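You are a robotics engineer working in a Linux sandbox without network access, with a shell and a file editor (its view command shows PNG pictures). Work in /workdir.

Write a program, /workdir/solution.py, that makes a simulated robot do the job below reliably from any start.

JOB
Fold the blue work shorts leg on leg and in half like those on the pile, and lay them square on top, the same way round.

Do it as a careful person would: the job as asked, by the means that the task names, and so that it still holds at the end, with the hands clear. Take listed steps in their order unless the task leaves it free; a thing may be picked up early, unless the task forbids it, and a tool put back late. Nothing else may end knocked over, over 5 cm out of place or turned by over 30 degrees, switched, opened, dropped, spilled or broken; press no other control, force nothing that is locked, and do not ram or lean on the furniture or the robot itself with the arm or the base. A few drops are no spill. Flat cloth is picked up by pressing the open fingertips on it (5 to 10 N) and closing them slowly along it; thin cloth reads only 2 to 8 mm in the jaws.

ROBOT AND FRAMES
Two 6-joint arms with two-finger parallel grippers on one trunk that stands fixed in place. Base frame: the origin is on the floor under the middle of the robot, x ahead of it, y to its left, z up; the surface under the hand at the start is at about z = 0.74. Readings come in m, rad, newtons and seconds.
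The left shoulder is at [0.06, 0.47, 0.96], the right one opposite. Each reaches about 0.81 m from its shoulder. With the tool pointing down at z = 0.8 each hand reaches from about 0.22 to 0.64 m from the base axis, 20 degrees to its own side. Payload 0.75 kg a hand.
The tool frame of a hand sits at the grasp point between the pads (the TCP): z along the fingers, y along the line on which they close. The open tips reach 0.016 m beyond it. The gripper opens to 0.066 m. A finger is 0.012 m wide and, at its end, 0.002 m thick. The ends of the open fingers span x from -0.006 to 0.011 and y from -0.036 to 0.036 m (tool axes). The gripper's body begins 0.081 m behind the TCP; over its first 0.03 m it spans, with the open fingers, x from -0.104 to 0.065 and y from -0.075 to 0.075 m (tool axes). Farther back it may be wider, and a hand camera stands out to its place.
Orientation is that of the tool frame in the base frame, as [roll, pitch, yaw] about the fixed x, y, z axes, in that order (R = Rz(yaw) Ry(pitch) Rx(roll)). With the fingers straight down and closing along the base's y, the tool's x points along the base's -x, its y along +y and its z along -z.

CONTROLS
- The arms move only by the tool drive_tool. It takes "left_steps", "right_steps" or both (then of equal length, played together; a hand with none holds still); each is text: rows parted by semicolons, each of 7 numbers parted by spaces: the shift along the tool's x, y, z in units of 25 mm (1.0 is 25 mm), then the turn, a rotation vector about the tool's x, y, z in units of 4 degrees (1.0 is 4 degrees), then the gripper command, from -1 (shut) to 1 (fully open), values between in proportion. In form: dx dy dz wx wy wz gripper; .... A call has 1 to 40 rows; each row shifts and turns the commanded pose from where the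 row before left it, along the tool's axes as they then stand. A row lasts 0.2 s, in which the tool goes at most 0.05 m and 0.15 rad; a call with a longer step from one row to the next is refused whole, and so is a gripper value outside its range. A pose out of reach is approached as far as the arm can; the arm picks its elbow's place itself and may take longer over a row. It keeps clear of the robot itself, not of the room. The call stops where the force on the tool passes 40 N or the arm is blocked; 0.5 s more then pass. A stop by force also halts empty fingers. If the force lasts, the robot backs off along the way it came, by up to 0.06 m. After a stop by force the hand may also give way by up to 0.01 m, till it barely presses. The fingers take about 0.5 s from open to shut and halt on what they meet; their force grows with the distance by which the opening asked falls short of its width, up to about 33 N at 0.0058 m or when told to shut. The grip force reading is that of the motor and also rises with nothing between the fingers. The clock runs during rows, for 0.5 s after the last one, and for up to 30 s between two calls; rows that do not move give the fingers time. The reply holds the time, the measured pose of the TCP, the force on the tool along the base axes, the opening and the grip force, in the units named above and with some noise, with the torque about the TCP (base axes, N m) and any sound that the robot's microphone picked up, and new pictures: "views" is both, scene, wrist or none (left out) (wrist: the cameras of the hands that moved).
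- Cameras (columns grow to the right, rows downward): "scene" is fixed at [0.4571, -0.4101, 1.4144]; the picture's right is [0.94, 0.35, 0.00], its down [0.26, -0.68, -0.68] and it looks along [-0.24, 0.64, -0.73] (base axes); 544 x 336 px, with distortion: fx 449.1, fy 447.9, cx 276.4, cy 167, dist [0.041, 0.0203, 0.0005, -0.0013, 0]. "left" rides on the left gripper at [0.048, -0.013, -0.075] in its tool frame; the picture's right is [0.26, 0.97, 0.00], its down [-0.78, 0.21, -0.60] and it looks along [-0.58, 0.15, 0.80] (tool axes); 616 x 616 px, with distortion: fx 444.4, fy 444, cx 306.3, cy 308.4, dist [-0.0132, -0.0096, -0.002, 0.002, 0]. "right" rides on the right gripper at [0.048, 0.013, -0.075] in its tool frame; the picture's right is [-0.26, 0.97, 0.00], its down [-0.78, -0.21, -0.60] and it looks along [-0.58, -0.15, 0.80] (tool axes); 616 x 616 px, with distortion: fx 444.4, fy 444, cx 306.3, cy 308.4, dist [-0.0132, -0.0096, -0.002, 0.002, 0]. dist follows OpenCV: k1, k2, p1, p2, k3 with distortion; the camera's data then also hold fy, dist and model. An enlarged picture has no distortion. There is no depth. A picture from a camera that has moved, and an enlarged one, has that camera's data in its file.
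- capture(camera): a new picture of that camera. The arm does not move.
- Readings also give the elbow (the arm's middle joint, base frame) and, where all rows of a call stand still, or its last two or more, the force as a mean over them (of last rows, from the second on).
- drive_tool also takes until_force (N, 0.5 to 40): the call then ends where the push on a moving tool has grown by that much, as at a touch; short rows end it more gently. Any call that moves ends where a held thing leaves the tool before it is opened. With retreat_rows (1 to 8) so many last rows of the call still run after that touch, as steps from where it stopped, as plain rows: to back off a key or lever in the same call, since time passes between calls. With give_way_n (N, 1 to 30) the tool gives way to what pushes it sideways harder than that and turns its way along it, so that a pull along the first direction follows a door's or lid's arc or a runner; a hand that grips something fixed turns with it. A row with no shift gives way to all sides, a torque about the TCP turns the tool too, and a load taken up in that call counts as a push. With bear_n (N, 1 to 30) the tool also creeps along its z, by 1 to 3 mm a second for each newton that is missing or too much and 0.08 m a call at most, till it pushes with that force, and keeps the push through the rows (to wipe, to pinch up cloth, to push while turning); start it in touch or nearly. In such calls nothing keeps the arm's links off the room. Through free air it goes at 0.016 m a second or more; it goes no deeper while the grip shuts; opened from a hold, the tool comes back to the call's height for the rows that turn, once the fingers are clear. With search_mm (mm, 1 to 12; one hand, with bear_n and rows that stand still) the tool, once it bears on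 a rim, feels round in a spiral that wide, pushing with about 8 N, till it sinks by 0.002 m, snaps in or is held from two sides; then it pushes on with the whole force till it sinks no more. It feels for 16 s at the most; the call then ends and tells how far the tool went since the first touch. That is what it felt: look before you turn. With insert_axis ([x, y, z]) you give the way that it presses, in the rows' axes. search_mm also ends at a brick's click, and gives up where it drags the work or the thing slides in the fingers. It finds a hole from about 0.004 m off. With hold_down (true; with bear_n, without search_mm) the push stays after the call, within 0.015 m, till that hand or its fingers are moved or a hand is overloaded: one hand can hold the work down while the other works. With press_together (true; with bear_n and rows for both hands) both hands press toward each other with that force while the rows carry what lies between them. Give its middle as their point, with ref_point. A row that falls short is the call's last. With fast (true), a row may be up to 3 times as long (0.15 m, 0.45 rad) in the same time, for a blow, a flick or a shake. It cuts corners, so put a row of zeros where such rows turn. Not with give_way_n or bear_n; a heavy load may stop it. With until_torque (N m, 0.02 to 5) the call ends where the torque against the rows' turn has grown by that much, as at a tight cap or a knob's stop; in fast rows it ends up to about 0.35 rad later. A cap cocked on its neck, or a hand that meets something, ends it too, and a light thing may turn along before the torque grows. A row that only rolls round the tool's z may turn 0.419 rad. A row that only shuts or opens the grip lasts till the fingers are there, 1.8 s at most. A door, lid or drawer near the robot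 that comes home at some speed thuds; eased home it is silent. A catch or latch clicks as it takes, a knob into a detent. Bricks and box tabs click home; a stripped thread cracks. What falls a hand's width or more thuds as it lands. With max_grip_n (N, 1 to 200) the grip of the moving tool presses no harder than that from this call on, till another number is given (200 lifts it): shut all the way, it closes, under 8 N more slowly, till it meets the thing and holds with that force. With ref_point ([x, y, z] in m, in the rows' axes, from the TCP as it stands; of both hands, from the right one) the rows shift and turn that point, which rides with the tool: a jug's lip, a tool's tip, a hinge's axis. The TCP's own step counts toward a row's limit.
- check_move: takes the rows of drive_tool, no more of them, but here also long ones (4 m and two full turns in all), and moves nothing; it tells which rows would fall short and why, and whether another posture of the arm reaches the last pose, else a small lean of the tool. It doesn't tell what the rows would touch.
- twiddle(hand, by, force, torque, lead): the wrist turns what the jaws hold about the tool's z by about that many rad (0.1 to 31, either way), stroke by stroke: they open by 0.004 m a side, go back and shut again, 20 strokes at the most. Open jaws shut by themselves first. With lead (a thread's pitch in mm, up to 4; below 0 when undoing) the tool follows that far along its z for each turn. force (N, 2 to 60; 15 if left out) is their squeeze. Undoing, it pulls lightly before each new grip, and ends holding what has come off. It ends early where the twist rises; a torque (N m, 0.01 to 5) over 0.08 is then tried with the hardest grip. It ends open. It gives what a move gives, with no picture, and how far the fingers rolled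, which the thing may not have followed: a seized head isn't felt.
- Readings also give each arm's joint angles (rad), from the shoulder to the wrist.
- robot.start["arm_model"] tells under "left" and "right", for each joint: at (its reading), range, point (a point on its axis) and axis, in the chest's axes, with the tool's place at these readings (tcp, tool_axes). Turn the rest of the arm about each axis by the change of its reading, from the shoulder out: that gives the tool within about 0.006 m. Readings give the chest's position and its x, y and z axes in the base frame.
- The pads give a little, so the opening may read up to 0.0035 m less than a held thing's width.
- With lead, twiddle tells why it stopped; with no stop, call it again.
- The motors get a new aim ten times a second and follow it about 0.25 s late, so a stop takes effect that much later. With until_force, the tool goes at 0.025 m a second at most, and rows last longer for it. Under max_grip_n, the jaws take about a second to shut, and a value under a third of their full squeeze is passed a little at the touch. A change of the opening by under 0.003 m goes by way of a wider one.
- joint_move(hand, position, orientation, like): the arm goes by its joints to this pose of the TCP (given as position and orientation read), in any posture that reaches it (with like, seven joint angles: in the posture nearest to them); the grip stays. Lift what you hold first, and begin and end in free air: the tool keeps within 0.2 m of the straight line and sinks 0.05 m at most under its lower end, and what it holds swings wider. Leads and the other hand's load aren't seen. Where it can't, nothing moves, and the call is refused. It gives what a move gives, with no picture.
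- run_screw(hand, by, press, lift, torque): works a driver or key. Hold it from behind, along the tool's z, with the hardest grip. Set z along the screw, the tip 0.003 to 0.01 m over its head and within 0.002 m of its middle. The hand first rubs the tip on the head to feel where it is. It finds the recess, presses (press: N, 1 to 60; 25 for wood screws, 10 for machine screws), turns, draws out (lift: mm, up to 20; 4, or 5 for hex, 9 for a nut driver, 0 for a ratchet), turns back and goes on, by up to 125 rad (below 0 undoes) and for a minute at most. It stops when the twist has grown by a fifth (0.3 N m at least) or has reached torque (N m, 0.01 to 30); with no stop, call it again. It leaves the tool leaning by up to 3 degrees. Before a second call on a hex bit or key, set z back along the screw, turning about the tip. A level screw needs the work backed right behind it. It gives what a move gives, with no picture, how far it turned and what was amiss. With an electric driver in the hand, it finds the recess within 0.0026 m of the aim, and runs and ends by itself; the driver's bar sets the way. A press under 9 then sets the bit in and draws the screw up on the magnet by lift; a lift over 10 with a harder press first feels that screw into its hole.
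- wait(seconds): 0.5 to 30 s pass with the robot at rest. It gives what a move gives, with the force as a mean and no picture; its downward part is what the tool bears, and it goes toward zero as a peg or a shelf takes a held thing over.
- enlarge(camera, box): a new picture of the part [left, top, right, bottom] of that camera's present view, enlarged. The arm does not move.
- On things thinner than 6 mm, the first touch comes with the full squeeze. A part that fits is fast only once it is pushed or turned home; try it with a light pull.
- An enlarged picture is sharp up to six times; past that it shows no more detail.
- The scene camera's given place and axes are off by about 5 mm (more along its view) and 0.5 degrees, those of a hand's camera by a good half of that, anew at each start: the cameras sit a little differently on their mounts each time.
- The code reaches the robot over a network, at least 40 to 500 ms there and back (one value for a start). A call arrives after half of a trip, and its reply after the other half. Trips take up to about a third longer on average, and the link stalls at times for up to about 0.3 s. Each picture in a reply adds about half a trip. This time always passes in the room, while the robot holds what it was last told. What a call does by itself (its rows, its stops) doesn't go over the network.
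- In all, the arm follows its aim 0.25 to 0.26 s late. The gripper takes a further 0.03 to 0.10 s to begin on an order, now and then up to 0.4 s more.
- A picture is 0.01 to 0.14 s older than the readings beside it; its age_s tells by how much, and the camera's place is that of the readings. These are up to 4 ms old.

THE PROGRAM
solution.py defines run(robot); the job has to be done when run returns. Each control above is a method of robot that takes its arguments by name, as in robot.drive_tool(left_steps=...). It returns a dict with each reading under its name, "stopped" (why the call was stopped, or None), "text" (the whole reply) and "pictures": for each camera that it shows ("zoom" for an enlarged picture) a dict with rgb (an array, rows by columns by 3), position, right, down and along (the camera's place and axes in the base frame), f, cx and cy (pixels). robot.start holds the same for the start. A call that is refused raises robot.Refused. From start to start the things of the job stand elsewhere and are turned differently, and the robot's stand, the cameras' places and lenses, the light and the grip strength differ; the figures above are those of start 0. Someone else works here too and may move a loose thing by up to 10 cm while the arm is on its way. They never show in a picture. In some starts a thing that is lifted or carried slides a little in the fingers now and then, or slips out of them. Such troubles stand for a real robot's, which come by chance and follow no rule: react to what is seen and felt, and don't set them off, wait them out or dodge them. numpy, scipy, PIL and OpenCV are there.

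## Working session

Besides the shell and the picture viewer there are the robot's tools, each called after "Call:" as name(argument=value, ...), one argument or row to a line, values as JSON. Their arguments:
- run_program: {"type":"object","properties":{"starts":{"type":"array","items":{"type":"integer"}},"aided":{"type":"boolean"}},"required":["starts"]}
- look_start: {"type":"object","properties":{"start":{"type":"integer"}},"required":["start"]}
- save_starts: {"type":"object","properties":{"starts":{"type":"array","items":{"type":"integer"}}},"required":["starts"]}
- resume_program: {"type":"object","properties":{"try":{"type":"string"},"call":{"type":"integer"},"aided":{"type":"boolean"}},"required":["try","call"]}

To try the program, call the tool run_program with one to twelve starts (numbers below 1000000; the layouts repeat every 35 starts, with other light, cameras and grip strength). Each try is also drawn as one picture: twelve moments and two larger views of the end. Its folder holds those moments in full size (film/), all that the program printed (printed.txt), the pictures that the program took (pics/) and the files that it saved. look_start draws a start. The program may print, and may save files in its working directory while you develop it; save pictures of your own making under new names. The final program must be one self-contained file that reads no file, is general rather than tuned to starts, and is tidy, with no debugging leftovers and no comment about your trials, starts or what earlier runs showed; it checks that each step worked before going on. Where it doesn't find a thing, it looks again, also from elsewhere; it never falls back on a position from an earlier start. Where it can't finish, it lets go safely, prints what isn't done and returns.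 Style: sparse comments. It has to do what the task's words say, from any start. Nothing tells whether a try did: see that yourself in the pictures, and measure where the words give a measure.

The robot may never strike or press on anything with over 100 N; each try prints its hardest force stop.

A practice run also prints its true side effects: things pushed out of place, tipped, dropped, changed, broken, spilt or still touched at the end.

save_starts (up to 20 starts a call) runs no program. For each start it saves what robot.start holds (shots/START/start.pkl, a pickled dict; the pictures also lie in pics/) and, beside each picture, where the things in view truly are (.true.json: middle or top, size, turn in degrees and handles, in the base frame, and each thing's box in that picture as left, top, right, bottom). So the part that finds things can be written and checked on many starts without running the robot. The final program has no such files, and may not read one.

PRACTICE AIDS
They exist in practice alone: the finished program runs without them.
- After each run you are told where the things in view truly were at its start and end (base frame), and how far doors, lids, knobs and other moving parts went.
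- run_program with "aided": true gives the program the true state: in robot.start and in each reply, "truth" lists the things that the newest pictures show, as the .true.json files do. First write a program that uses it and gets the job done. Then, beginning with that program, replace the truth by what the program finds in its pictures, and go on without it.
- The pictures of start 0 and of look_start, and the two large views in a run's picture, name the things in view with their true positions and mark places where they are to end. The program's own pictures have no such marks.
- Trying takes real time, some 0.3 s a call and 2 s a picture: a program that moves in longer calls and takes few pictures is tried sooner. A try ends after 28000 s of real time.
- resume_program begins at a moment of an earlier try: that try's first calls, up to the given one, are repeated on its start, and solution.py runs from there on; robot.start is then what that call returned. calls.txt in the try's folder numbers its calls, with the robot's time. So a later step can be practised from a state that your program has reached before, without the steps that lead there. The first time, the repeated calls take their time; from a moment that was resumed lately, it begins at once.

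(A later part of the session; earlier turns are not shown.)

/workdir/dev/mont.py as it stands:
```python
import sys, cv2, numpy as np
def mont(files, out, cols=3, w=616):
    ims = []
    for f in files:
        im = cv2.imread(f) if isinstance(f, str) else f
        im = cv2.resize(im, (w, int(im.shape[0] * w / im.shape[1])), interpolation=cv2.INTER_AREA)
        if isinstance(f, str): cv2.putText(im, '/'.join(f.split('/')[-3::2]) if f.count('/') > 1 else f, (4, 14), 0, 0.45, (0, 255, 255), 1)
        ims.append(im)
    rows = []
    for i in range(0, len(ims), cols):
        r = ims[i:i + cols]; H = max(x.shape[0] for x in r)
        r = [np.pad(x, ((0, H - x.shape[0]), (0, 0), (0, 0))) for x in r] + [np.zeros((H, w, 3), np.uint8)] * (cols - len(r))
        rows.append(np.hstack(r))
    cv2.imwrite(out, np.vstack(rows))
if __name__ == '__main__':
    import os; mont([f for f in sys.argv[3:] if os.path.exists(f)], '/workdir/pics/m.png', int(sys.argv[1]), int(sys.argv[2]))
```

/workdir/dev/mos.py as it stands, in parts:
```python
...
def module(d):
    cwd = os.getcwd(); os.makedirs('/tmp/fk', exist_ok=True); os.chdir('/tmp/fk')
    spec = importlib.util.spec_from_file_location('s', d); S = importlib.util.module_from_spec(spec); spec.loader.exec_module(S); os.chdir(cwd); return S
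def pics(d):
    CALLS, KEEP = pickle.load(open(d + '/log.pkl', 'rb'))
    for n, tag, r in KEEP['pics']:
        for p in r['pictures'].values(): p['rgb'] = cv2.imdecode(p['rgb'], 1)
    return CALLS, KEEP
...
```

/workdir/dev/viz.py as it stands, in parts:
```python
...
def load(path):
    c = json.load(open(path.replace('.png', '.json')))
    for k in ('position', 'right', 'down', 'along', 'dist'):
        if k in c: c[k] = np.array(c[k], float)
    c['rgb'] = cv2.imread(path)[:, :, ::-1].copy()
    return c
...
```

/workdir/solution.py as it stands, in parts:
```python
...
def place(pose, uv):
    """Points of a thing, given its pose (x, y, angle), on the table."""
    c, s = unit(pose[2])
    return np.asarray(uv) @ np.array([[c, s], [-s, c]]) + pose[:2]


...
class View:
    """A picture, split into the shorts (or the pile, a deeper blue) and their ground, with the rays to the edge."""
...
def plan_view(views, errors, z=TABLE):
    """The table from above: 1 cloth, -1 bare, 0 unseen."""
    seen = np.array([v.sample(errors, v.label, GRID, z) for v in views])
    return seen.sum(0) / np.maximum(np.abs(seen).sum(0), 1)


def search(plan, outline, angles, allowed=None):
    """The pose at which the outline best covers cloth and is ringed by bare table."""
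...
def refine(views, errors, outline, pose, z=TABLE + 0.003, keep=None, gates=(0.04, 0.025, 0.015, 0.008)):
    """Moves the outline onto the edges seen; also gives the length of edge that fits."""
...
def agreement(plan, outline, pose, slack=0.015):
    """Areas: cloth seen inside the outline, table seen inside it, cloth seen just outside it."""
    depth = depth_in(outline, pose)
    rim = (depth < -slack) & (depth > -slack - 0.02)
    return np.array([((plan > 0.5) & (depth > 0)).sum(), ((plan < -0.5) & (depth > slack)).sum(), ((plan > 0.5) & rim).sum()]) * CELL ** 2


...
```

View /workdir/pics/a.png

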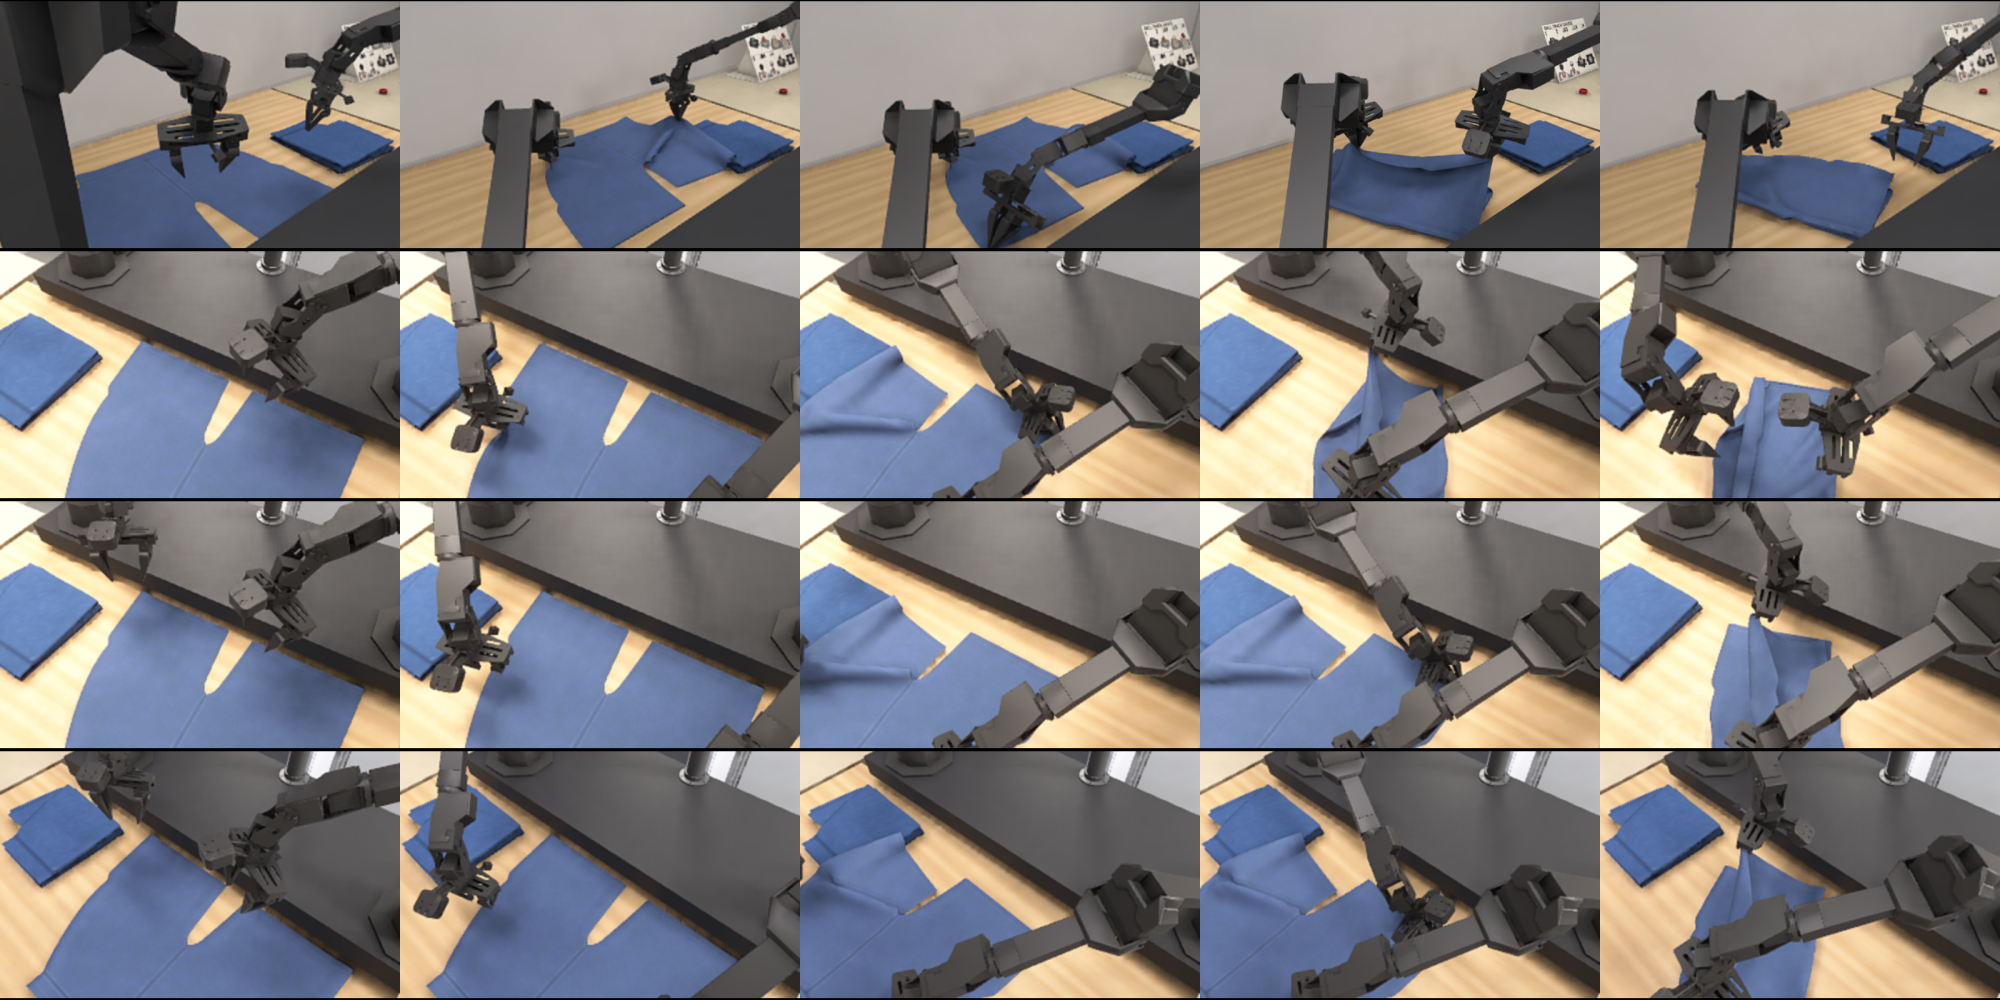

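View /workdir/pics/b.png

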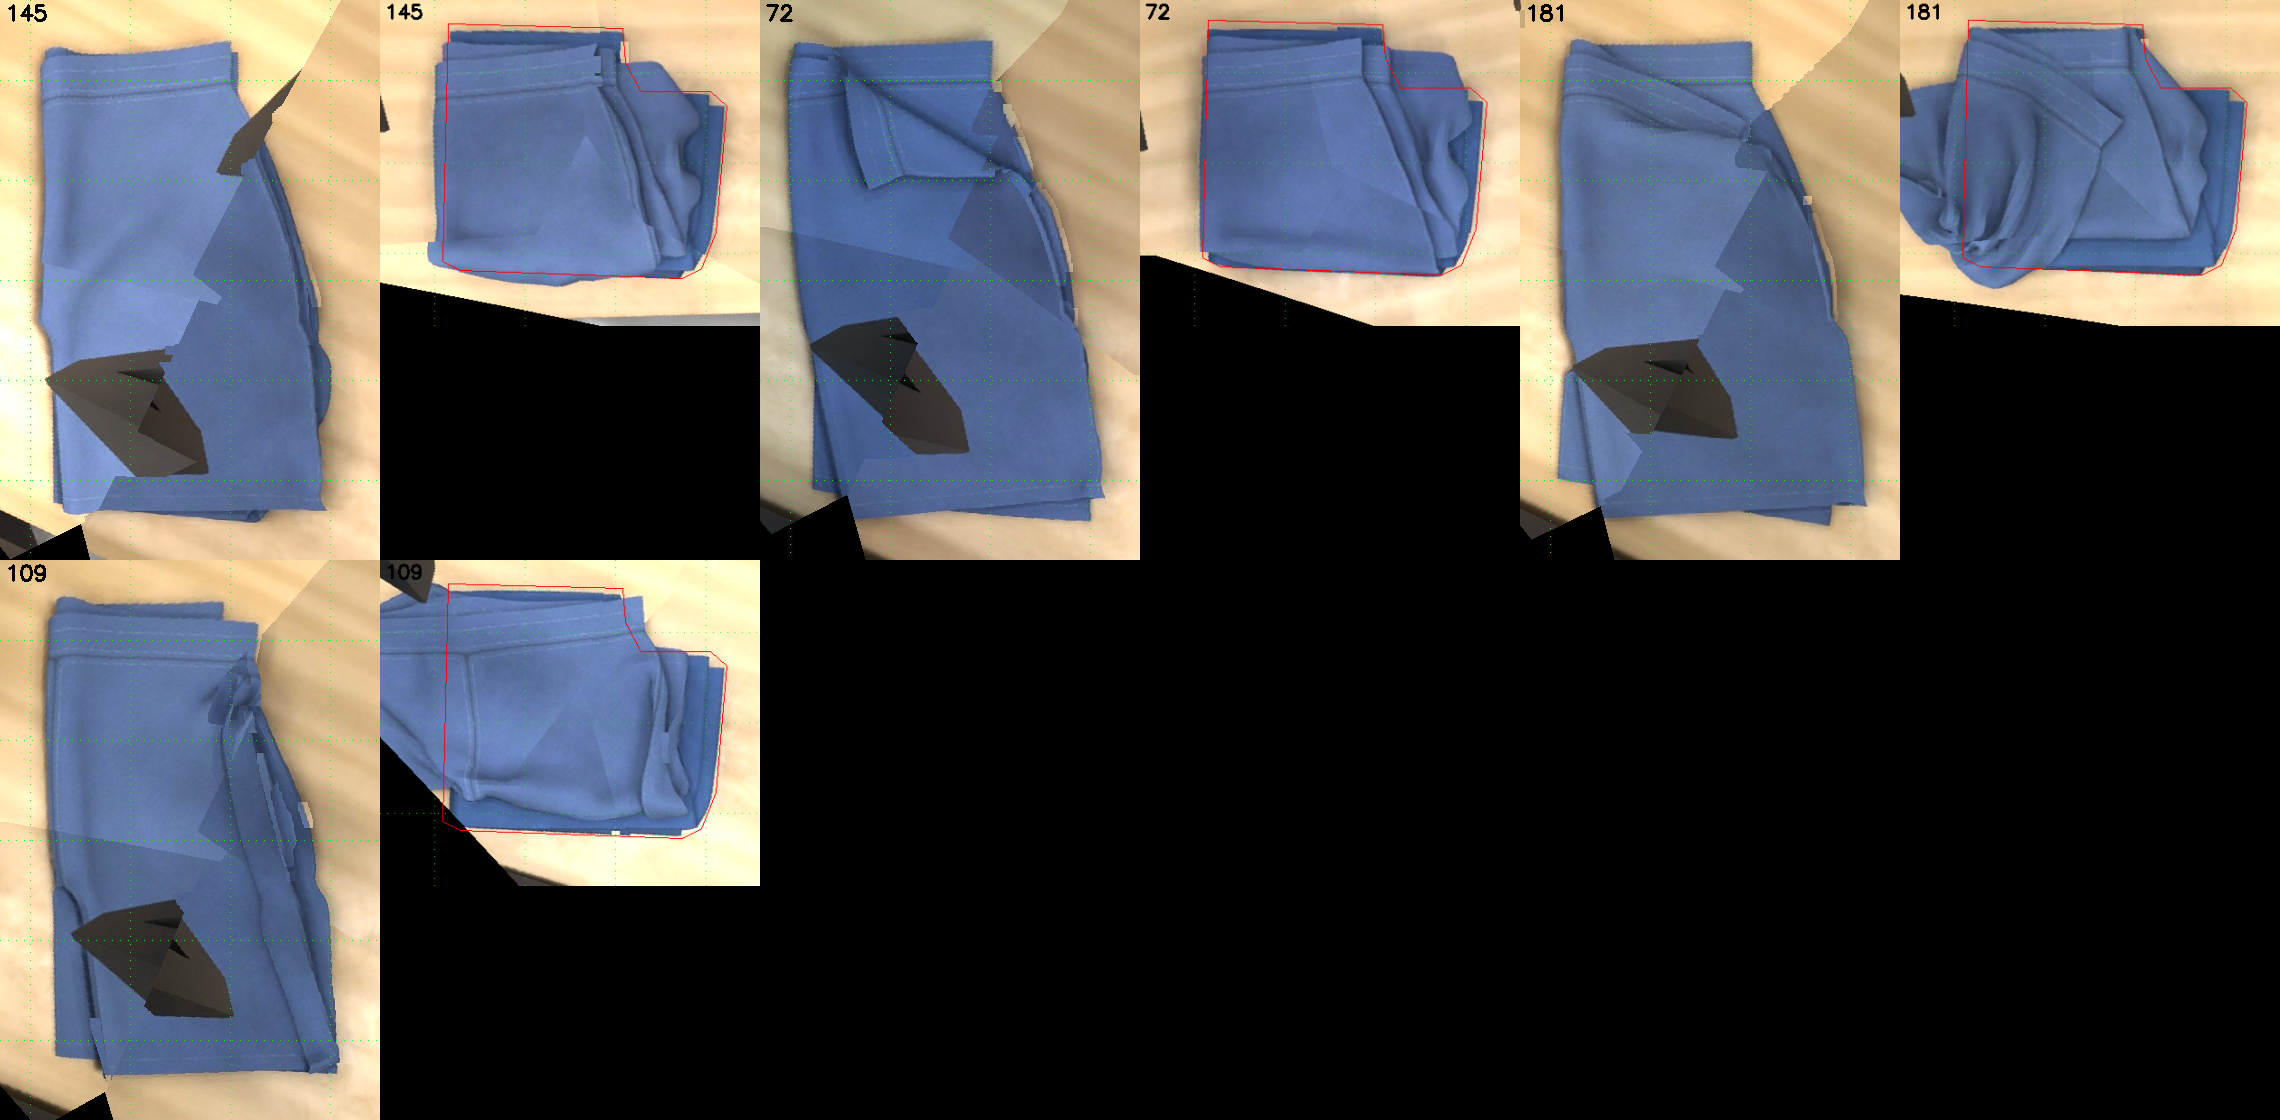

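```bash
cd /workdir; cat v2/fake.py; cat dev/zoom.py; cat dev/fit2.py; grep -h '!!' runs/019_*/log.txt | cut -c1-170 | sort | uniq -c | sort -rn | head -30; ls runs | tail -15
```

```text
"""kinematic dry run: python3 v2/fake.py START [file]"""
import sys,re
src=open('/workdir/dev/fake2.py').read().split("if __name__")[0]
src=src.replace("(70, 90, 140), shift=3)","(60, 90, 145) if abs(z - 0.76) < 1e-6 else (80, 100, 150), shift=3)")
exec(src)
n=int(sys.argv[1]); r=Rb(n)
T=[t for f in ('scene','right') for t in json.load(open(f'/workdir/shots/{n}/pics/000_{f}.true.json'))['things'] if 'folded' in t['name']]
PILES = {31: (0.493, -0.474, -5), 20: (0.353, -0.455, -2), 11: (0.35, -0.556, 3), 24: (0.441, -0.443, -17), 17: (0.427, -0.542, -7), 7: (0.431, -0.457, 2), 26: (0.384, -0.674, -22), 12: (0.448, -0.525, 2), 21: (0.364, -0.574, 17), 19: (0.426, -0.558, -6), 10: (0.419, -0.563, 12), 3: (0.447, -0.527, -13), 9:(0.343,-0.44,5),27:(0.405,-0.664,2),4:(0.38,-0.532,17)}
p=PILES.get(n,(0.41,-0.5,0)); PP=(S.place(np.array([p[0],p[1],np.radians(p[2])]),S.PILE),0.76); r.polys.insert(0,PP)
def show(o,pose,z): r.polys=[PP,(S.place(pose,o),z)]
def after(name,fn):
    f=getattr(S,name)
    def g(*a,**k):
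        out=f(*a,**k); fn(out,*a); return out
    setattr(S,name,g)
after('shift',lambda out,*a:show(S.FLAT,out[0],0.743))
after('take_hem',lambda out,*a:show(S.FOLDED,np.array([0.415,0.185,0.35]),0.743))
after('hang_and_lay',lambda out,rig,grips,pose,site,*a:show(S.BUNDLE,site,0.752))
after('tow',lambda out,rig,pose,uv,R,target,*a:show(S.BUNDLE,target,0.784))
_say=S.say
def say(*a):
    if a[0]=='TOW': show(S.BUNDLE,a[4],0.754)
    _say(*a)
S.say=say
S.run(r); os.system("grep -E 'OUT|LOW' log.txt | head -6")
"""python3 dev/zoom.py RUN KEY GROUP (u0,u1,v0,v1) Z starts: mosaics in the frame KEEP[KEY]"""
import sys; sys.path.insert(0,'/workdir/dev')
from mos import *
def framed(S,rs,E,pose,box,res,z,names=('left','right')):
    us=np.arange(box[1],box[0],-res); vs=np.arange(box[3],box[2],-res); G=S.place(pose,np.stack(np.meshgrid(us,vs,indexing='ij'),-1))
    best=np.full(G.shape[:2],-9.0); out=np.zeros(G.shape[:2]+(3,),'u1')
    for r in rs:
        for n in r['pictures']:
            if n not in names: continue
            v=S.View(n,r); im=v.sample(E,r['pictures'][n]['rgb'],G,z); o,_=v.camera(E)
            score=-np.linalg.norm(G-o[:2],axis=-1)/(o[2]-z)-5*(cv2.dilate((im.max(-1)<60).astype('u1'),np.ones((9,9),'u1'))); score[im.max(-1)==0]=-9
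            m=score>best; out[m]=im[m][:,::-1]; best[m]=score[m]
    out=np.clip(out*1.25,0,255).astype('u1')
    for x in np.arange(np.ceil(box[0]*10)/10,box[1],0.1): r=int(round((box[1]-x)/res)); out[r:r+1,::8]=(0,255,0)
    for y in np.arange(np.ceil(box[2]*10)/10,box[3],0.1): r=int(round((box[3]-y)/res)); out[::8,r:r+1]=(0,255,0)
    return out
SETS={'strip':((-0.28,0.28,-0.35,0.03),0.748),'bundl':((-0.06,0.28,-0.35,0.03),0.752),'targe':((-0.08,0.28,-0.36,0.06),0.78)}
if __name__=='__main__':
    S=module('/workdir/solution.py'); run,keys=sys.argv[1:3]; res=float(os.environ.get('RES',0.0012)); ims=[]
    for s in sys.argv[3:] or sorted((d.split('start')[-1] for d in glob.glob(f'/workdir/runs/{run}_start*')),key=int):
        C,K=pics(f'/workdir/runs/{run}_start{s}'); P=K['pics']
        for key in keys.split(','):
            if key not in K.get('looks',{}): continue
            box,z=SETS[key[:5]]; pose,idx=K['looks'][key]
            im=framed(S,[P[i][2] for i in idx],K['errors'],pose,box,res,z)
            if key[:5]=='targe':
                q=S.PILE-K['on']; cv2.polylines(im,[np.round(np.c_[(box[3]-q[:,1])/res,(box[1]-q[:,0])/res]).astype('i4')],True,(0,0,255),1)
            cv2.putText(im,s+key[6:],(5,20),0,0.7,(0,0,0),2); ims.append(im)
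    mont(ims,'/workdir/pics/m.png',int(os.environ.get('COLS',6)),ims[0].shape[1])
import sys; sys.path.insert(0,'/workdir/dev')
from mos import *
from scipy.optimize import least_squares
S=module('/workdir/solution.py'); np.set_printoptions(precision=3,suppress=True,linewidth=200)
D=[]
for d in sorted(sum((glob.glob(f'/workdir/runs/{r}_start*') for r in sys.argv[1].split(',')),[])):
    C,K=pickle.load(open(d+'/log.pkl','rb'))
    if 'seen' not in K or 'final' not in K: continue
    def tr(i):
        t=K['pics'][i][2]['truth']; t=t['things'] if isinstance(t,dict) else t
        return np.array([x for x in t if 'blue' in x['name']][0]['centre'][:2])
    psi=[S.bearing(tr(i)-tip) for pose,seen,length,tip,i in K['seen']]; tips=[s[3] for s in K['seen']]
    paths=[p+np.linspace(0,1,len(p))[:,None]*(tips[k+1]-p[-1]) for k,(_,_,p,_) in enumerate(K['tows'])]
    D.append((d[-11:],psi,paths,K['seen'][0][0][2],K['final'][2],K['tows'][0][1],K['target'][2]))
def roll(a,path,T,dl):
    path=np.vstack([np.linspace(p,q,4)[:-1] for p,q in zip(path[:-1],path[1:])]+[path[-1:]])
    for s in np.diff(path,axis=0): a+=np.linalg.norm(s)*np.sin(S.bearing(s)-a-dl-np.pi)/T
    return a
def seg(x): return np.array([roll(psi[k],p,*x)-psi[k+1] for _,psi,paths,*_ in D for k,p in enumerate(paths)])
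r=least_squares(seg,[0.2,0]); print('segment fit',r.x,np.degrees(r.fun.std()))
def opn(x): return np.array([roll(a0+x[2],np.vstack(paths),*x[:2])-psi[-1] for _,psi,paths,a0,*_ in D])
print('open loop, seg params',np.degrees(opn([*r.x,0.82])).round(1))
def fin(x): return np.array([roll(a0+x[2],np.vstack(paths),x[0],S.bearing((x[1],-0.14)-uv))-f for _,psi,paths,a0,f,uv,t in D])
r=least_squares(lambda x:fin([*x,0.05]),[0.2,0.125]); print('final angle fit',r.x,np.degrees(r.fun).round(1))
print([d[0] for d in D]); print('psi0-a0',np.array([d[1][0]-d[3] for d in D])); print('psiF-final',np.array([d[1][-1]-d[4] for d in D]))
     20    !! stops so far: 1, the hardest at 42 N
      3    !! stopped in row 7 (left hand): the held thing left the tool; the commanded pose is now the measured one
      3    !! stopped in row 4 (right hand): the held thing left the tool; the commanded pose is now the measured one
      2    !! stopped in row 6 (left hand): the held thing left the tool; the commanded pose is now the measured one
      1    !! stopped in row 6 (right hand): the held thing left the tool; the commanded pose is now the measured one
      1    !! stopped in row 5 (left hand): the held thing left the tool; the commanded pose is now the measured one
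      1    !! stopped in row 3 (right hand): the held thing left the tool; the commanded pose is now the measured one
      1    !! stopped in row 2 (left hand): the force on the tool passed its limit at 42 N (the readings are from after the stop); the commanded pose is now the mea
      1    !! right hand out of reach, approached as far as the arm can: row 4 (row 4: joint 2 at its end (1 is at the shoulder); short by 0.007 m and 0.0 rad)
      1    !! right hand out of reach, approached as far as the arm can: row 1 (row 1: joint 2 at its end (1 is at the shoulder); short by 0.02 m and 0.035 rad)
      1    !! right hand out of reach, approached as far as the arm can: row 1 (row 1: joint 2 at its end (1 is at the shoulder); short by 0.011 m and 0.017 rad)
018_start6
018_start7
018_start9
019_start10
019_start11
019_start20
019_start21
019_start24
019_start26
019_start27
019_start31
019_start4
019_start6
019_start7
019_start9
```

```bash
cd /workdir; for d in runs/019_*; do echo "== $d"; grep -E '^(TOP|LATE|LOCATE|LAY|FINAL|NOT)' $d/log.txt | cut -c1-130; grep -E 'GRIP.*force 15' $d/log.txt | cut -c1-100; grep lifted $d/log.txt | tr '\n' ' ' | cut -c1-250; echo; done
```

```text
== runs/019_start10
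TOP [0.397 0.15  0.602] {'left': 0.0018, 'right': 0.002}
LATE [0.409 0.188 0.472]
LOCATE 13 [0.397 0.164 0.551] 1.36 [1049.75   27.      9.25]
LAY AT [ 0.37 -0.1   0.6 ] pile [ 0.422 -0.561  0.213]
FINAL [ 0.032 -0.004] -5.4 0.68 [641.75   4.75   0.  ]
GRIP left [0.425 0.134 0.74 ] 0.327 skew 0 tilt 17 force 15
GRIP right [ 0.53  -0.036  0.74 ] -0.016 skew 0.3 tilt 38 force 15
   lifted {'right': 0.0026, 'left': 0.002}    lifted {'right': 0.002}    lifted {'left': 0.0073, 'right': 0.0081} 

== runs/019_start11
TOP [0.406 0.168 0.503] {'left': 0.0019, 'right': 0.0017}
LATE [0.422 0.195 0.421]
LOCATE 13 [0.412 0.177 0.463] 1.3800000000000001 [1076.5    26.25    0.  ]
LAY AT [ 0.37 -0.12  0.6 ] pile [ 0.352 -0.553  0.042]
FINAL [ 0.018 -0.004] -6.8 0.6 [646.25   3.     3.25]
GRIP left [0.437 0.145 0.74 ] 0.34 skew 0 tilt 17 force 15
GRIP right [ 0.531 -0.043  0.74 ] 0.05 skew 0.3 tilt 38 force 15
   lifted {'right': 0.0024, 'left': 0.0022}    lifted {'right': 0.0017}    lifted {'left': 0.0067, 'right': 0.0067} 

== runs/019_start20
TOP [0.413 0.184 0.395] {'left': 0.0021, 'right': 0.0017}
LATE [0.412 0.183 0.418]
LOCATE 13 [0.407 0.178 0.418] 1.3800000000000001 [1084.25    0.5     0.25]
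LAY AT [ 0.4 -0.   0.3] pile [ 0.354 -0.454 -0.037]
FINAL [ 0.015 -0.001] -5.6 0.8 [662.75   0.     2.  ]
GRIP left [0.431 0.144 0.74 ] 0.339 skew 0 tilt 17 force 15
GRIP right [ 0.516 -0.047  0.74 ] 0.062 skew -0.15 tilt 28 force 15
   lifted {'right': 0.0023, 'left': 0.0019}    lifted {'right': 0.0017}    lifted {'left': 0.007, 'right': 0.0078} 

== runs/019_start21
TOP [0.392 0.174 0.407] {'left': 0.0021, 'right': 0.0028}
LATE [0.402 0.186 0.437]
LOCATE 13 [0.401 0.176 0.43 ] 1.6 [1093.25    2.75    0.  ]
LAY AT [ 0.34 -0.14  0.6 ] pile [ 0.361 -0.58   0.284]
FINAL [ 0.013 -0.002] -1.7 0.66 [657.5    1.25   0.75]
GRIP left [0.425 0.143 0.74 ] 0.333 skew 0 tilt 17 force 15
GRIP right [ 0.509 -0.038  0.74 ] 0.064 skew -0.15 tilt 29 force 15
   lifted {'right': 0.0023, 'left': 0.0021}    lifted {'right': 0.0028}    lifted {'left': 0.0073, 'right': 0.0062} 

== runs/019_start24
TOP [0.398 0.179 0.446] {'left': 0.0016, 'right': 0.0016}
LATE [0.412 0.18  0.404]
LOCATE 13 [0.408 0.172 0.425] 1.6 [1086.5    0.5    0. ]
LAY AT [0.4  0.02 0.3 ] pile [ 0.444 -0.444 -0.296]
FINAL [ 0.02  -0.016] -8.3 0.8 [620.25   5.5    0.  ]
GRIP left [0.432 0.139 0.74 ] 0.357 skew 0 tilt 17 force 15
GRIP right [ 0.515 -0.043  0.74 ] 0.061 skew -0.15 tilt 33 force 15
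   lifted {'right': 0.0023, 'left': 0.0017}    lifted {'right': 0.0015}    lifted {'left': 0.0064, 'right': 0.007} 

== runs/019_start26
TOP [0.434 0.183 0.33 ] {'left': 0.0029, 'right': 0.0016}
LATE [0.45  0.197 0.365]
LOCATE 13 [0.451 0.173 0.264] 1.1 [1043.    25.5    9. ]
LAY AT [ 0.37 -0.12  0.6 ] pile [ 0.382 -0.672 -0.391]
FINAL [0.036 0.029] -0.1 0.7000000000000001 [641.    9.5  37.5]
NOT DONE GiveUp('the shorts do not lie neat and square on the pile (4.7 cm off, turned -0 degrees)')
GRIP left [0.47  0.136 0.74 ] 0.441 skew 0 tilt 17 force 15
GRIP right [ 0.524 -0.066  0.74 ] 0.065 skew 0 tilt 24 force 15
   lifted {'right': 0.0028, 'left': 0.0052}    lifted {'right': 0.0016}    lifted {'left': 0.0087, 'right': 0.0086} 

== runs/019_start27
TOP [0.424 0.189 0.39 ] {'left': 0.0024, 'right': 0.0023}
LATE [0.421 0.184 0.411]
LOCATE 13 [0.409 0.171 0.472] 1.54 [1110.25    0.5     0.  ]
LAY AT [ 0.37 -0.12  0.6 ] pile [ 0.397 -0.668  0.022]
FINAL [ 0.014 -0.01 ] -6.1 0.8200000000000001 [650.25   0.25   0.25]
GRIP left [0.434 0.139 0.74 ] 0.329 skew 0 tilt 17 force 15
GRIP right [ 0.53  -0.048  0.74 ] 0.06 skew -0.3 tilt 36 force 15
   lifted {'right': 0.0024, 'left': 0.0022}    lifted {'right': 0.0021}    lifted {'left': 0.0122, 'right': 0.0072} 

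== runs/019_start31
TOP [0.408 0.191 0.347] {'left': 0.0028, 'right': 0.0021}
LATE [0.407 0.188 0.384]
LOCATE 13 [0.402 0.18  0.415] 1.76 [1081.75    0.25    0.  ]
LAY AT [ 0.4 -0.   0.3] pile [ 0.492 -0.473 -0.077]
FINAL [ 0.015 -0.025] -6.8 0.88 [626.     1.25   4.  ]
GRIP left [0.425 0.146 0.74 ] 0.302 skew 0 tilt 17 force 15
GRIP right [ 0.506 -0.037  0.74 ] 0.064 skew -0.15 tilt 26 force 15
   lifted {'right': 0.0027, 'left': 0.0028}    lifted {'right': 0.0021}    lifted {'left': 0.0083, 'right': 0.0044} 

== runs/019_start4
TOP [0.404 0.173 0.437] {'left': 0.0021, 'right': 0.0014}
LATE [0.409 0.18  0.43 ]
LOCATE 13 [0.408 0.176 0.445] 1.68 [1107.5    0.5    0. ]
LAY AT [ 0.37 -0.1   0.5 ] pile [ 0.376 -0.535  0.298]
FINAL [ 0.007 -0.01 ] -0.7 0.8200000000000001 [649.5   0.5   2. ]
GRIP left [0.432 0.144 0.74 ] 0.308 skew 0 tilt 17 force 15
GRIP right [ 0.518 -0.037  0.74 ] 0.063 skew -0.3 tilt 26 force 15
   lifted {'right': 0.0024, 'left': 0.0021}    lifted {'right': 0.0014}    lifted {'left': 0.0076, 'right': 0.0073} 

== runs/019_start6
TOP [0.431 0.213 0.424] {'left': 0.0022, 'right': 0.002}
LATE [0.41  0.188 0.416]
LOCATE 13 [0.404 0.182 0.418] 1.72 [1106.25    0.      0.  ]
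LAY AT [0.4  0.02 0.3 ] pile [ 0.411 -0.454 -0.045]
FINAL [ 0.013 -0.003] -3.8 0.86 [654.     2.5    7.25]
GRIP left [0.428 0.149 0.74 ] 0.356 skew 0 tilt 17 force 15
GRIP right [ 0.509 -0.034  0.74 ] 0.062 skew -0.15 tilt 33 force 15
   lifted {'right': 0.0022, 'left': 0.002}    lifted {'right': 0.0024}    lifted {'left': 0.0083, 'right': 0.0048} 

== runs/019_start7
TOP [0.401 0.181 0.456] {'left': 0.0019, 'right': 0.0017}
LATE [0.418 0.194 0.393]
LOCATE 13 [0.41  0.181 0.428] 1.3 [1076.5    10.75    0.  ]
LOCATE 13 [0.436 0.201 0.423] 1.26 [982.    49.75   0.  ]
LOCATE 13 [0.441 0.204 0.416] 1.24 [1044.    58.5    0. ]
LOCATE 13 [0.441 0.206 0.43 ] 1.24 [1039.75   62.      0.  ]
NOT DONE GiveUp('the shorts could not be picked up by the middle')
GRIP left [0.434 0.148 0.74 ] 0.337 skew 0 tilt 17 force 15
GRIP right [ 0.516 -0.034  0.74 ] 0.069 skew -0.3 tilt 26 force 15
GRIP left [0.459 0.167 0.74 ] 0.366 skew 0 tilt 17 force 15
GRIP right [ 0.541 -0.015  0.74 ] -0.049 skew 0.3 tilt 45 force 15
GRIP left [0.464 0.17  0.74 ] 0.374 skew 0 tilt 17 force 15
GRIP right [ 0.545 -0.013  0.74 ] -0.071 skew 0.3 tilt 46 force 15
   lifted {'right': 0.0025, 'left': 0.0035}    lifted {'right': 0.0017}    lifted {'left': 0.0033, 'right': 0.007} 

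== runs/019_start9
TOP [0.404 0.18  0.52 ] {'left': 0.002, 'right': 0.0011}
LATE [0.423 0.194 0.414]
LOCATE 13 [0.418 0.186 0.431] 1.5 [1091.      8.25    0.  ]
LAY AT [ 0.4  -0.04  0.4 ] pile [ 0.335 -0.443  0.086]
FINAL [0.024 0.006] -6.8 0.58 [677.25   1.5    0.5 ]
GRIP left [0.442 0.153 0.74 ] 0.349 skew 0 tilt 17 force 15
GRIP right [ 0.525 -0.028  0.74 ] 0.053 skew 0.3 tilt 40 force 15
   lifted {'right': 0.002, 'left': 0.0021}    lifted {'right': 0.0014}    lifted {'left': 0.0076, 'right': 0.0077} 
```

```bash
cd /workdir; grep -n -B6 -A10 'out of reach' runs/019_start10/log.txt | cut -c1-210 | head -70; python3 - <<'E'
import pickle
C,K=pickle.load(open('/workdir/runs/019_start10/log.pkl','rb'))
for t,r in C:
    if 'reach' in r['text']: print(t, r['stopped'], r['text'][:900]); print('---'); break
E
```

```text
65-GRIP right [ 0.53  -0.036  0.74 ] -0.016 skew 0.3 tilt 38 force 15
66-#29 [82.8] approach l p=[0.432 0.129 0.865] e=[2. 4. 1.] tilt=17 F=[3.1, -3.4, 1.4] w=0.0659
67-#29 [82.8] approach r p=[ 0.523 -0.023  0.869] e=[-5.  5.  2.] tilt=39 F=[-11.0, -7.2, -0.9] w=0.0656
68-APPROACH 0.0 25.250000000000004
69-#30 [84.5] approach l p=[0.434 0.127 0.788] e=[ 4.  1. 10.] tilt=18 F=[1.3, -1.6, 2.2] w=0.0659
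70-#30 [84.5] approach r p=[ 0.523 -0.025  0.787] e=[-5.  2.  5.] tilt=38 F=[-9.4, -6.2, 1.6] w=0.0656
71:   !! right hand out of reach, approached as far as the arm can: row 4 (row 4: joint 2 at its end (1 is at the shoulder); short by 0.007 m and 0.0 rad)
72-#31 [86.1] pinch l p=[0.431 0.126 0.745] e=[ 7. -5. 20.] tilt=19 F=[0.8, 0.4, 18.9] w=0.0658
73-#31 [86.1] pinch r p=[ 0.527 -0.027  0.743] e=[ 5.  6. 24.] tilt=39 F=[7.8, 1.5, 13.7] w=0.0657
74:   !! right hand out of reach, approached as far as the arm can: row 1 (row 1: joint 2 at its end (1 is at the shoulder); short by 0.011 m and 0.017 rad)
75-#32 [87.1] pinch l p=[0.431 0.125 0.745] e=[ 7. -6. 20.] tilt=20 F=[-2.4, 4.7, 30.7] w=0.0658
76-#32 [87.1] pinch r p=[ 0.527 -0.027  0.744] e=[ 6.  6. 24.] tilt=39 F=[6.2, 3.0, 17.9] w=0.0661
77:   !! right hand out of reach, approached as far as the arm can: row 1 (row 1: joint 2 at its end (1 is at the shoulder); short by 0.02 m and 0.035 rad)
78-   !! stops so far: 1, the hardest at 42 N
79-   !! stopped in row 2 (left hand): the force on the tool passed its limit at 42 N (the readings are from after the stop); the commanded pose is now the mea
80-#33 [88.3] pinch l p=[0.432 0.125 0.746] e=[ 8. -6. 20.] tilt=20 F=[0.0, 0.2, 6.6] w=0.0658
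81-#33 [88.3] pinch r p=[ 0.527 -0.026  0.745] e=[ 5.  7. 26.] tilt=40 F=[-8.9, -5.8, 1.9] w=0.0654
82-   !! stops so far: 1, the hardest at 42 N
83-#34 [89.5] pinch l p=[0.432 0.125 0.746] e=[ 6. -4. 16.] tilt=19 F=[-4.5, 3.5, 11.6] w=0.0658
84-#34 [89.5] pinch r p=[ 0.527 -0.027  0.744] e=[ 4.  5. 19.] tilt=39 F=[-11.3, -6.4, 9.9] w=0.0655
85-   pressed {'left': ([1.0, -0.0, 2.0], 11.6), 'right': ([-0.0, 1.0, -3.0], 9.9)}
86-   !! stops so far: 1, the hardest at 42 N
87-#35 [97.8] pinch l p=[0.433 0.123 0.746] e=[ 8. -8. 19.] tilt=20 F=[-2.2, 1.0, 14.0] w=0.0091
pinch None time_s: 86.1
left_position: [0.4258, 0.1294, 0.7625]
left_orientation: [3.114, 0.333, 2.051]
left_force: [0.8, 0.4, 18.9]
left_torque: [-0.02, 0.7, -0.21]
left_width: 0.0658
left_grip_force: 0.0
left_joint angles: [0.712, 0.639, 0.0, 1.728, 0.213, 0.464, -0.552]
left_elbow: [0.2323, 0.3231, 1.1639]
right_position: [0.5252, -0.0383, 0.7601]
right_orientation: [-3.14, 0.67, -1.3]
right_force: [7.8, 1.5, 13.7]
right_torque: [-0.22, 0.55, 0.27]
right_width: 0.0657
right_grip_force: 0.8
right_joint angles: [0.56, 1.218, 0.0, 0.663, 0.709, 1.15, -1.545]
right_elbow: [0.3203, -0.3137, 1.0061]
right hand out of reach, approached as far as the arm can: row 4 (row 4: joint 2 at its end (1 is at the shoulder); short by 0.007 m and 0.0 rad)
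left joints allow a turn about the tool's z of: [2.443, -3.491]
right joints allow a turn about the tool's z of: [4.538, -1.396]
chest position: [-0.0005, 0.0001
---
```

```bash
cd /workdir; cat dev/mos.py | head -40; cat > /tmp/t1.py <<'E'
import sys; sys.path.insert(0,'/workdir/dev')
from mos import *
S=module('/workdir/solution.py'); np.set_printoptions(precision=3,suppress=True,linewidth=200)
ims=[]
for d in sorted(glob.glob('/workdir/runs/019_start*')):
    C,K=pics(d)
    if 'seen' not in K: continue
    pose,seen,length,tip,i=K['seen'][0]; r=K['pics'][i][2]; E=K['errors']
    t=K['target']; pile=np.r_[t[:2]-S.place([0,0,t[2]],K['on']),t[2]]
    v=[S.View('left',r,K['shades']['left'],True)]; z=0.76
    plan=S.plan_view(v,E,z); p,l=S.refine(v,E,S.PILE,S.search(plan,S.PILE,pile[2]+np.arange(-0.3,0.31,0.1)),z)
    v2=[S.View('left',r,K['shades']['left'])]; plan2=S.plan_view(v2,E,0.752)
    print(d[-8:],'pile',p-pile,l,S.agreement(plan,S.PILE,pile,0.03)*1e4,'bundle',seen-pose,length,S.agreement(plan2,S.BUNDLE,seen,0.025)*1e4)
    ims.append(r['pictures']['left']['rgb'][:,:,::-1].copy())
mont(ims,'/workdir/pics/m.png',4,450)
E
python3 /tmp/t1.py
```

```text
"""python3 dev/mos.py RUN [last N picture calls] [starts...]: calibrated top-down mosaics -> pics/m.png"""
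import sys, glob, pickle, importlib.util, numpy as np, cv2, os
sys.path.insert(0, '/workdir/dev')
from mont import mont
def module(d):
    cwd = os.getcwd(); os.makedirs('/tmp/fk', exist_ok=True); os.chdir('/tmp/fk')
    spec = importlib.util.spec_from_file_location('s', d); S = importlib.util.module_from_spec(spec); spec.loader.exec_module(S); os.chdir(cwd); return S
def pics(d):
    CALLS, KEEP = pickle.load(open(d + '/log.pkl', 'rb'))
    for n, tag, r in KEEP['pics']:
        for p in r['pictures'].values(): p['rgb'] = cv2.imdecode(p['rgb'], 1)
    return CALLS, KEEP
def mosaic(S, replies, errors, box=(0.12, 0.8, -0.3, 0.4), res=0.0015, z=0.746, names=('left', 'right'), grid=True):
    xs = np.arange(box[1], box[0], -res); ys = np.arange(box[3], box[2], -res); G = np.stack(np.meshgrid(xs, ys, indexing='ij'), -1)
    best = np.full(G.shape[:2], -9.0); out = np.zeros(G.shape[:2] + (3,), 'u1')
    for r in replies:
        for n in r['pictures']:
            if n not in names: continue
            v = S.View(n, r); rgb = r['pictures'][n]['rgb']; im = v.sample(errors, rgb, G, z); o, _ = v.camera(errors)
            score = -np.linalg.norm(G - o[:2], axis=-1) / (o[2] - z) - 5 * (cv2.dilate((im.max(-1) < 60).astype('u1'), np.ones((9, 9), 'u1')))
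            score[im.max(-1) == 0] = -9
            m = score > best; out[m] = im[m][:, ::-1]; best[m] = score[m]
    if grid:
        for x in np.arange(np.ceil(box[0] * 10) / 10, box[1], 0.1):
            r = int(round((box[1] - x) / res)); out[r:r + 1, ::6] = (0, 255, 0); cv2.putText(out, f'{x:.1f}', (0, r), 0, 0.4, (0, 255, 0))
        for y in np.arange(np.ceil(box[2] * 10) / 10, box[3], 0.1):
            r = int(round((box[3] - y) / res)); out[::6, r:r + 1] = (0, 255, 0); cv2.putText(out, f'{y:.1f}', (r, out.shape[0] - 3), 0, 0.4, (0, 255, 0))
    return out
if __name__ == '__main__':
    run, sel = sys.argv[1], sys.argv[2]; ims = []
    ds = [f'/workdir/runs/{run}_start{s}' for s in sys.argv[3:]] or sorted(glob.glob(f'/workdir/runs/{run}_start*'))
    S = module('/workdir/solution.py')
    box = eval(os.environ.get('BOX', '(0.12, 0.8, -0.3, 0.4)'))
    for d in ds:
        if not os.path.exists(d + '/log.pkl'): continue
        C, K = pics(d); rs = [r for _, _, r in eval("K['pics']" + sel)]
        im = mosaic(S, rs, K['errors'], box, z=float(os.environ.get('Z', 0.746)), res=float(os.environ.get('RES', 0.0015))); cv2.putText(im, d.split('start')[-1], (30, 20), 0, 0.7, (0, 255, 255), 2); ims.append(im)
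    mont(ims, '/workdir/pics/m.png', int(os.environ.get('COLS', 4)), ims[0].shape[1])
_start10 pile [0.143 0.411 0.3  ] 0.0 [0. 0. 0.] bundle [-0.005 -0.004  0.186] 0.44 [620.5   0.5   2. ]
_start11 pile [ 0.188  0.333 -0.2  ] 0.0 [0. 0. 0.] bundle [-0.009 -0.007  0.171] 0.44 [630.75   0.     0.  ]
_start20 pile [0.226 0.344 0.3  ] 0.0 [1. 0. 0.] bundle [-0.008  0.008  0.043] 0.4 [610.25   0.     0.  ]
_start21 pile [0.179 0.39  0.3  ] 0.0 [0. 0. 0.] bundle [-0.006 -0.     0.095] 0.6 [641.5   0.    0. ]
_start24 pile [0.126 0.334 0.3  ] 0.0 [12.5  0.   0. ] bundle [-0.013 -0.01   0.13 ] 0.5 [596.75   0.     0.  ]
_start26 pile [ 0.158  0.517 -0.3  ] 0.0 [0. 0. 0.] bundle [0.001 0.023 0.137] 0.42 [618.5   23.25  36.5 ]
_start27 pile [0.153 0.488 0.3  ] 0.0 [0. 0. 0.] bundle [-0.008  0.007  0.035] 0.6 [645.75   0.     0.  ]
_start31 pile [0.078 0.353 0.3  ] 0.0 [1.5 0.  0. ] bundle [-0.008 -0.003  0.057] 0.6 [614.5   0.    0. ]
9_start4 pile [0.204 0.365 0.3  ] 0.0 [0. 0. 0.] bundle [0.    0.007 0.02 ] 0.5 [642.   0.   0.]
9_start6 pile [0.169 0.359 0.3  ] 0.0 [0. 0. 0.] bundle [-0.008 -0.006  0.109] 0.52 [630.   0.   0.]
9_start9 pile [0.255 0.333 0.3  ] 0.0 [18.75  0.    0.  ] bundle [-0.007  0.004  0.187] 0.5 [647.75   0.     0.  ]
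```

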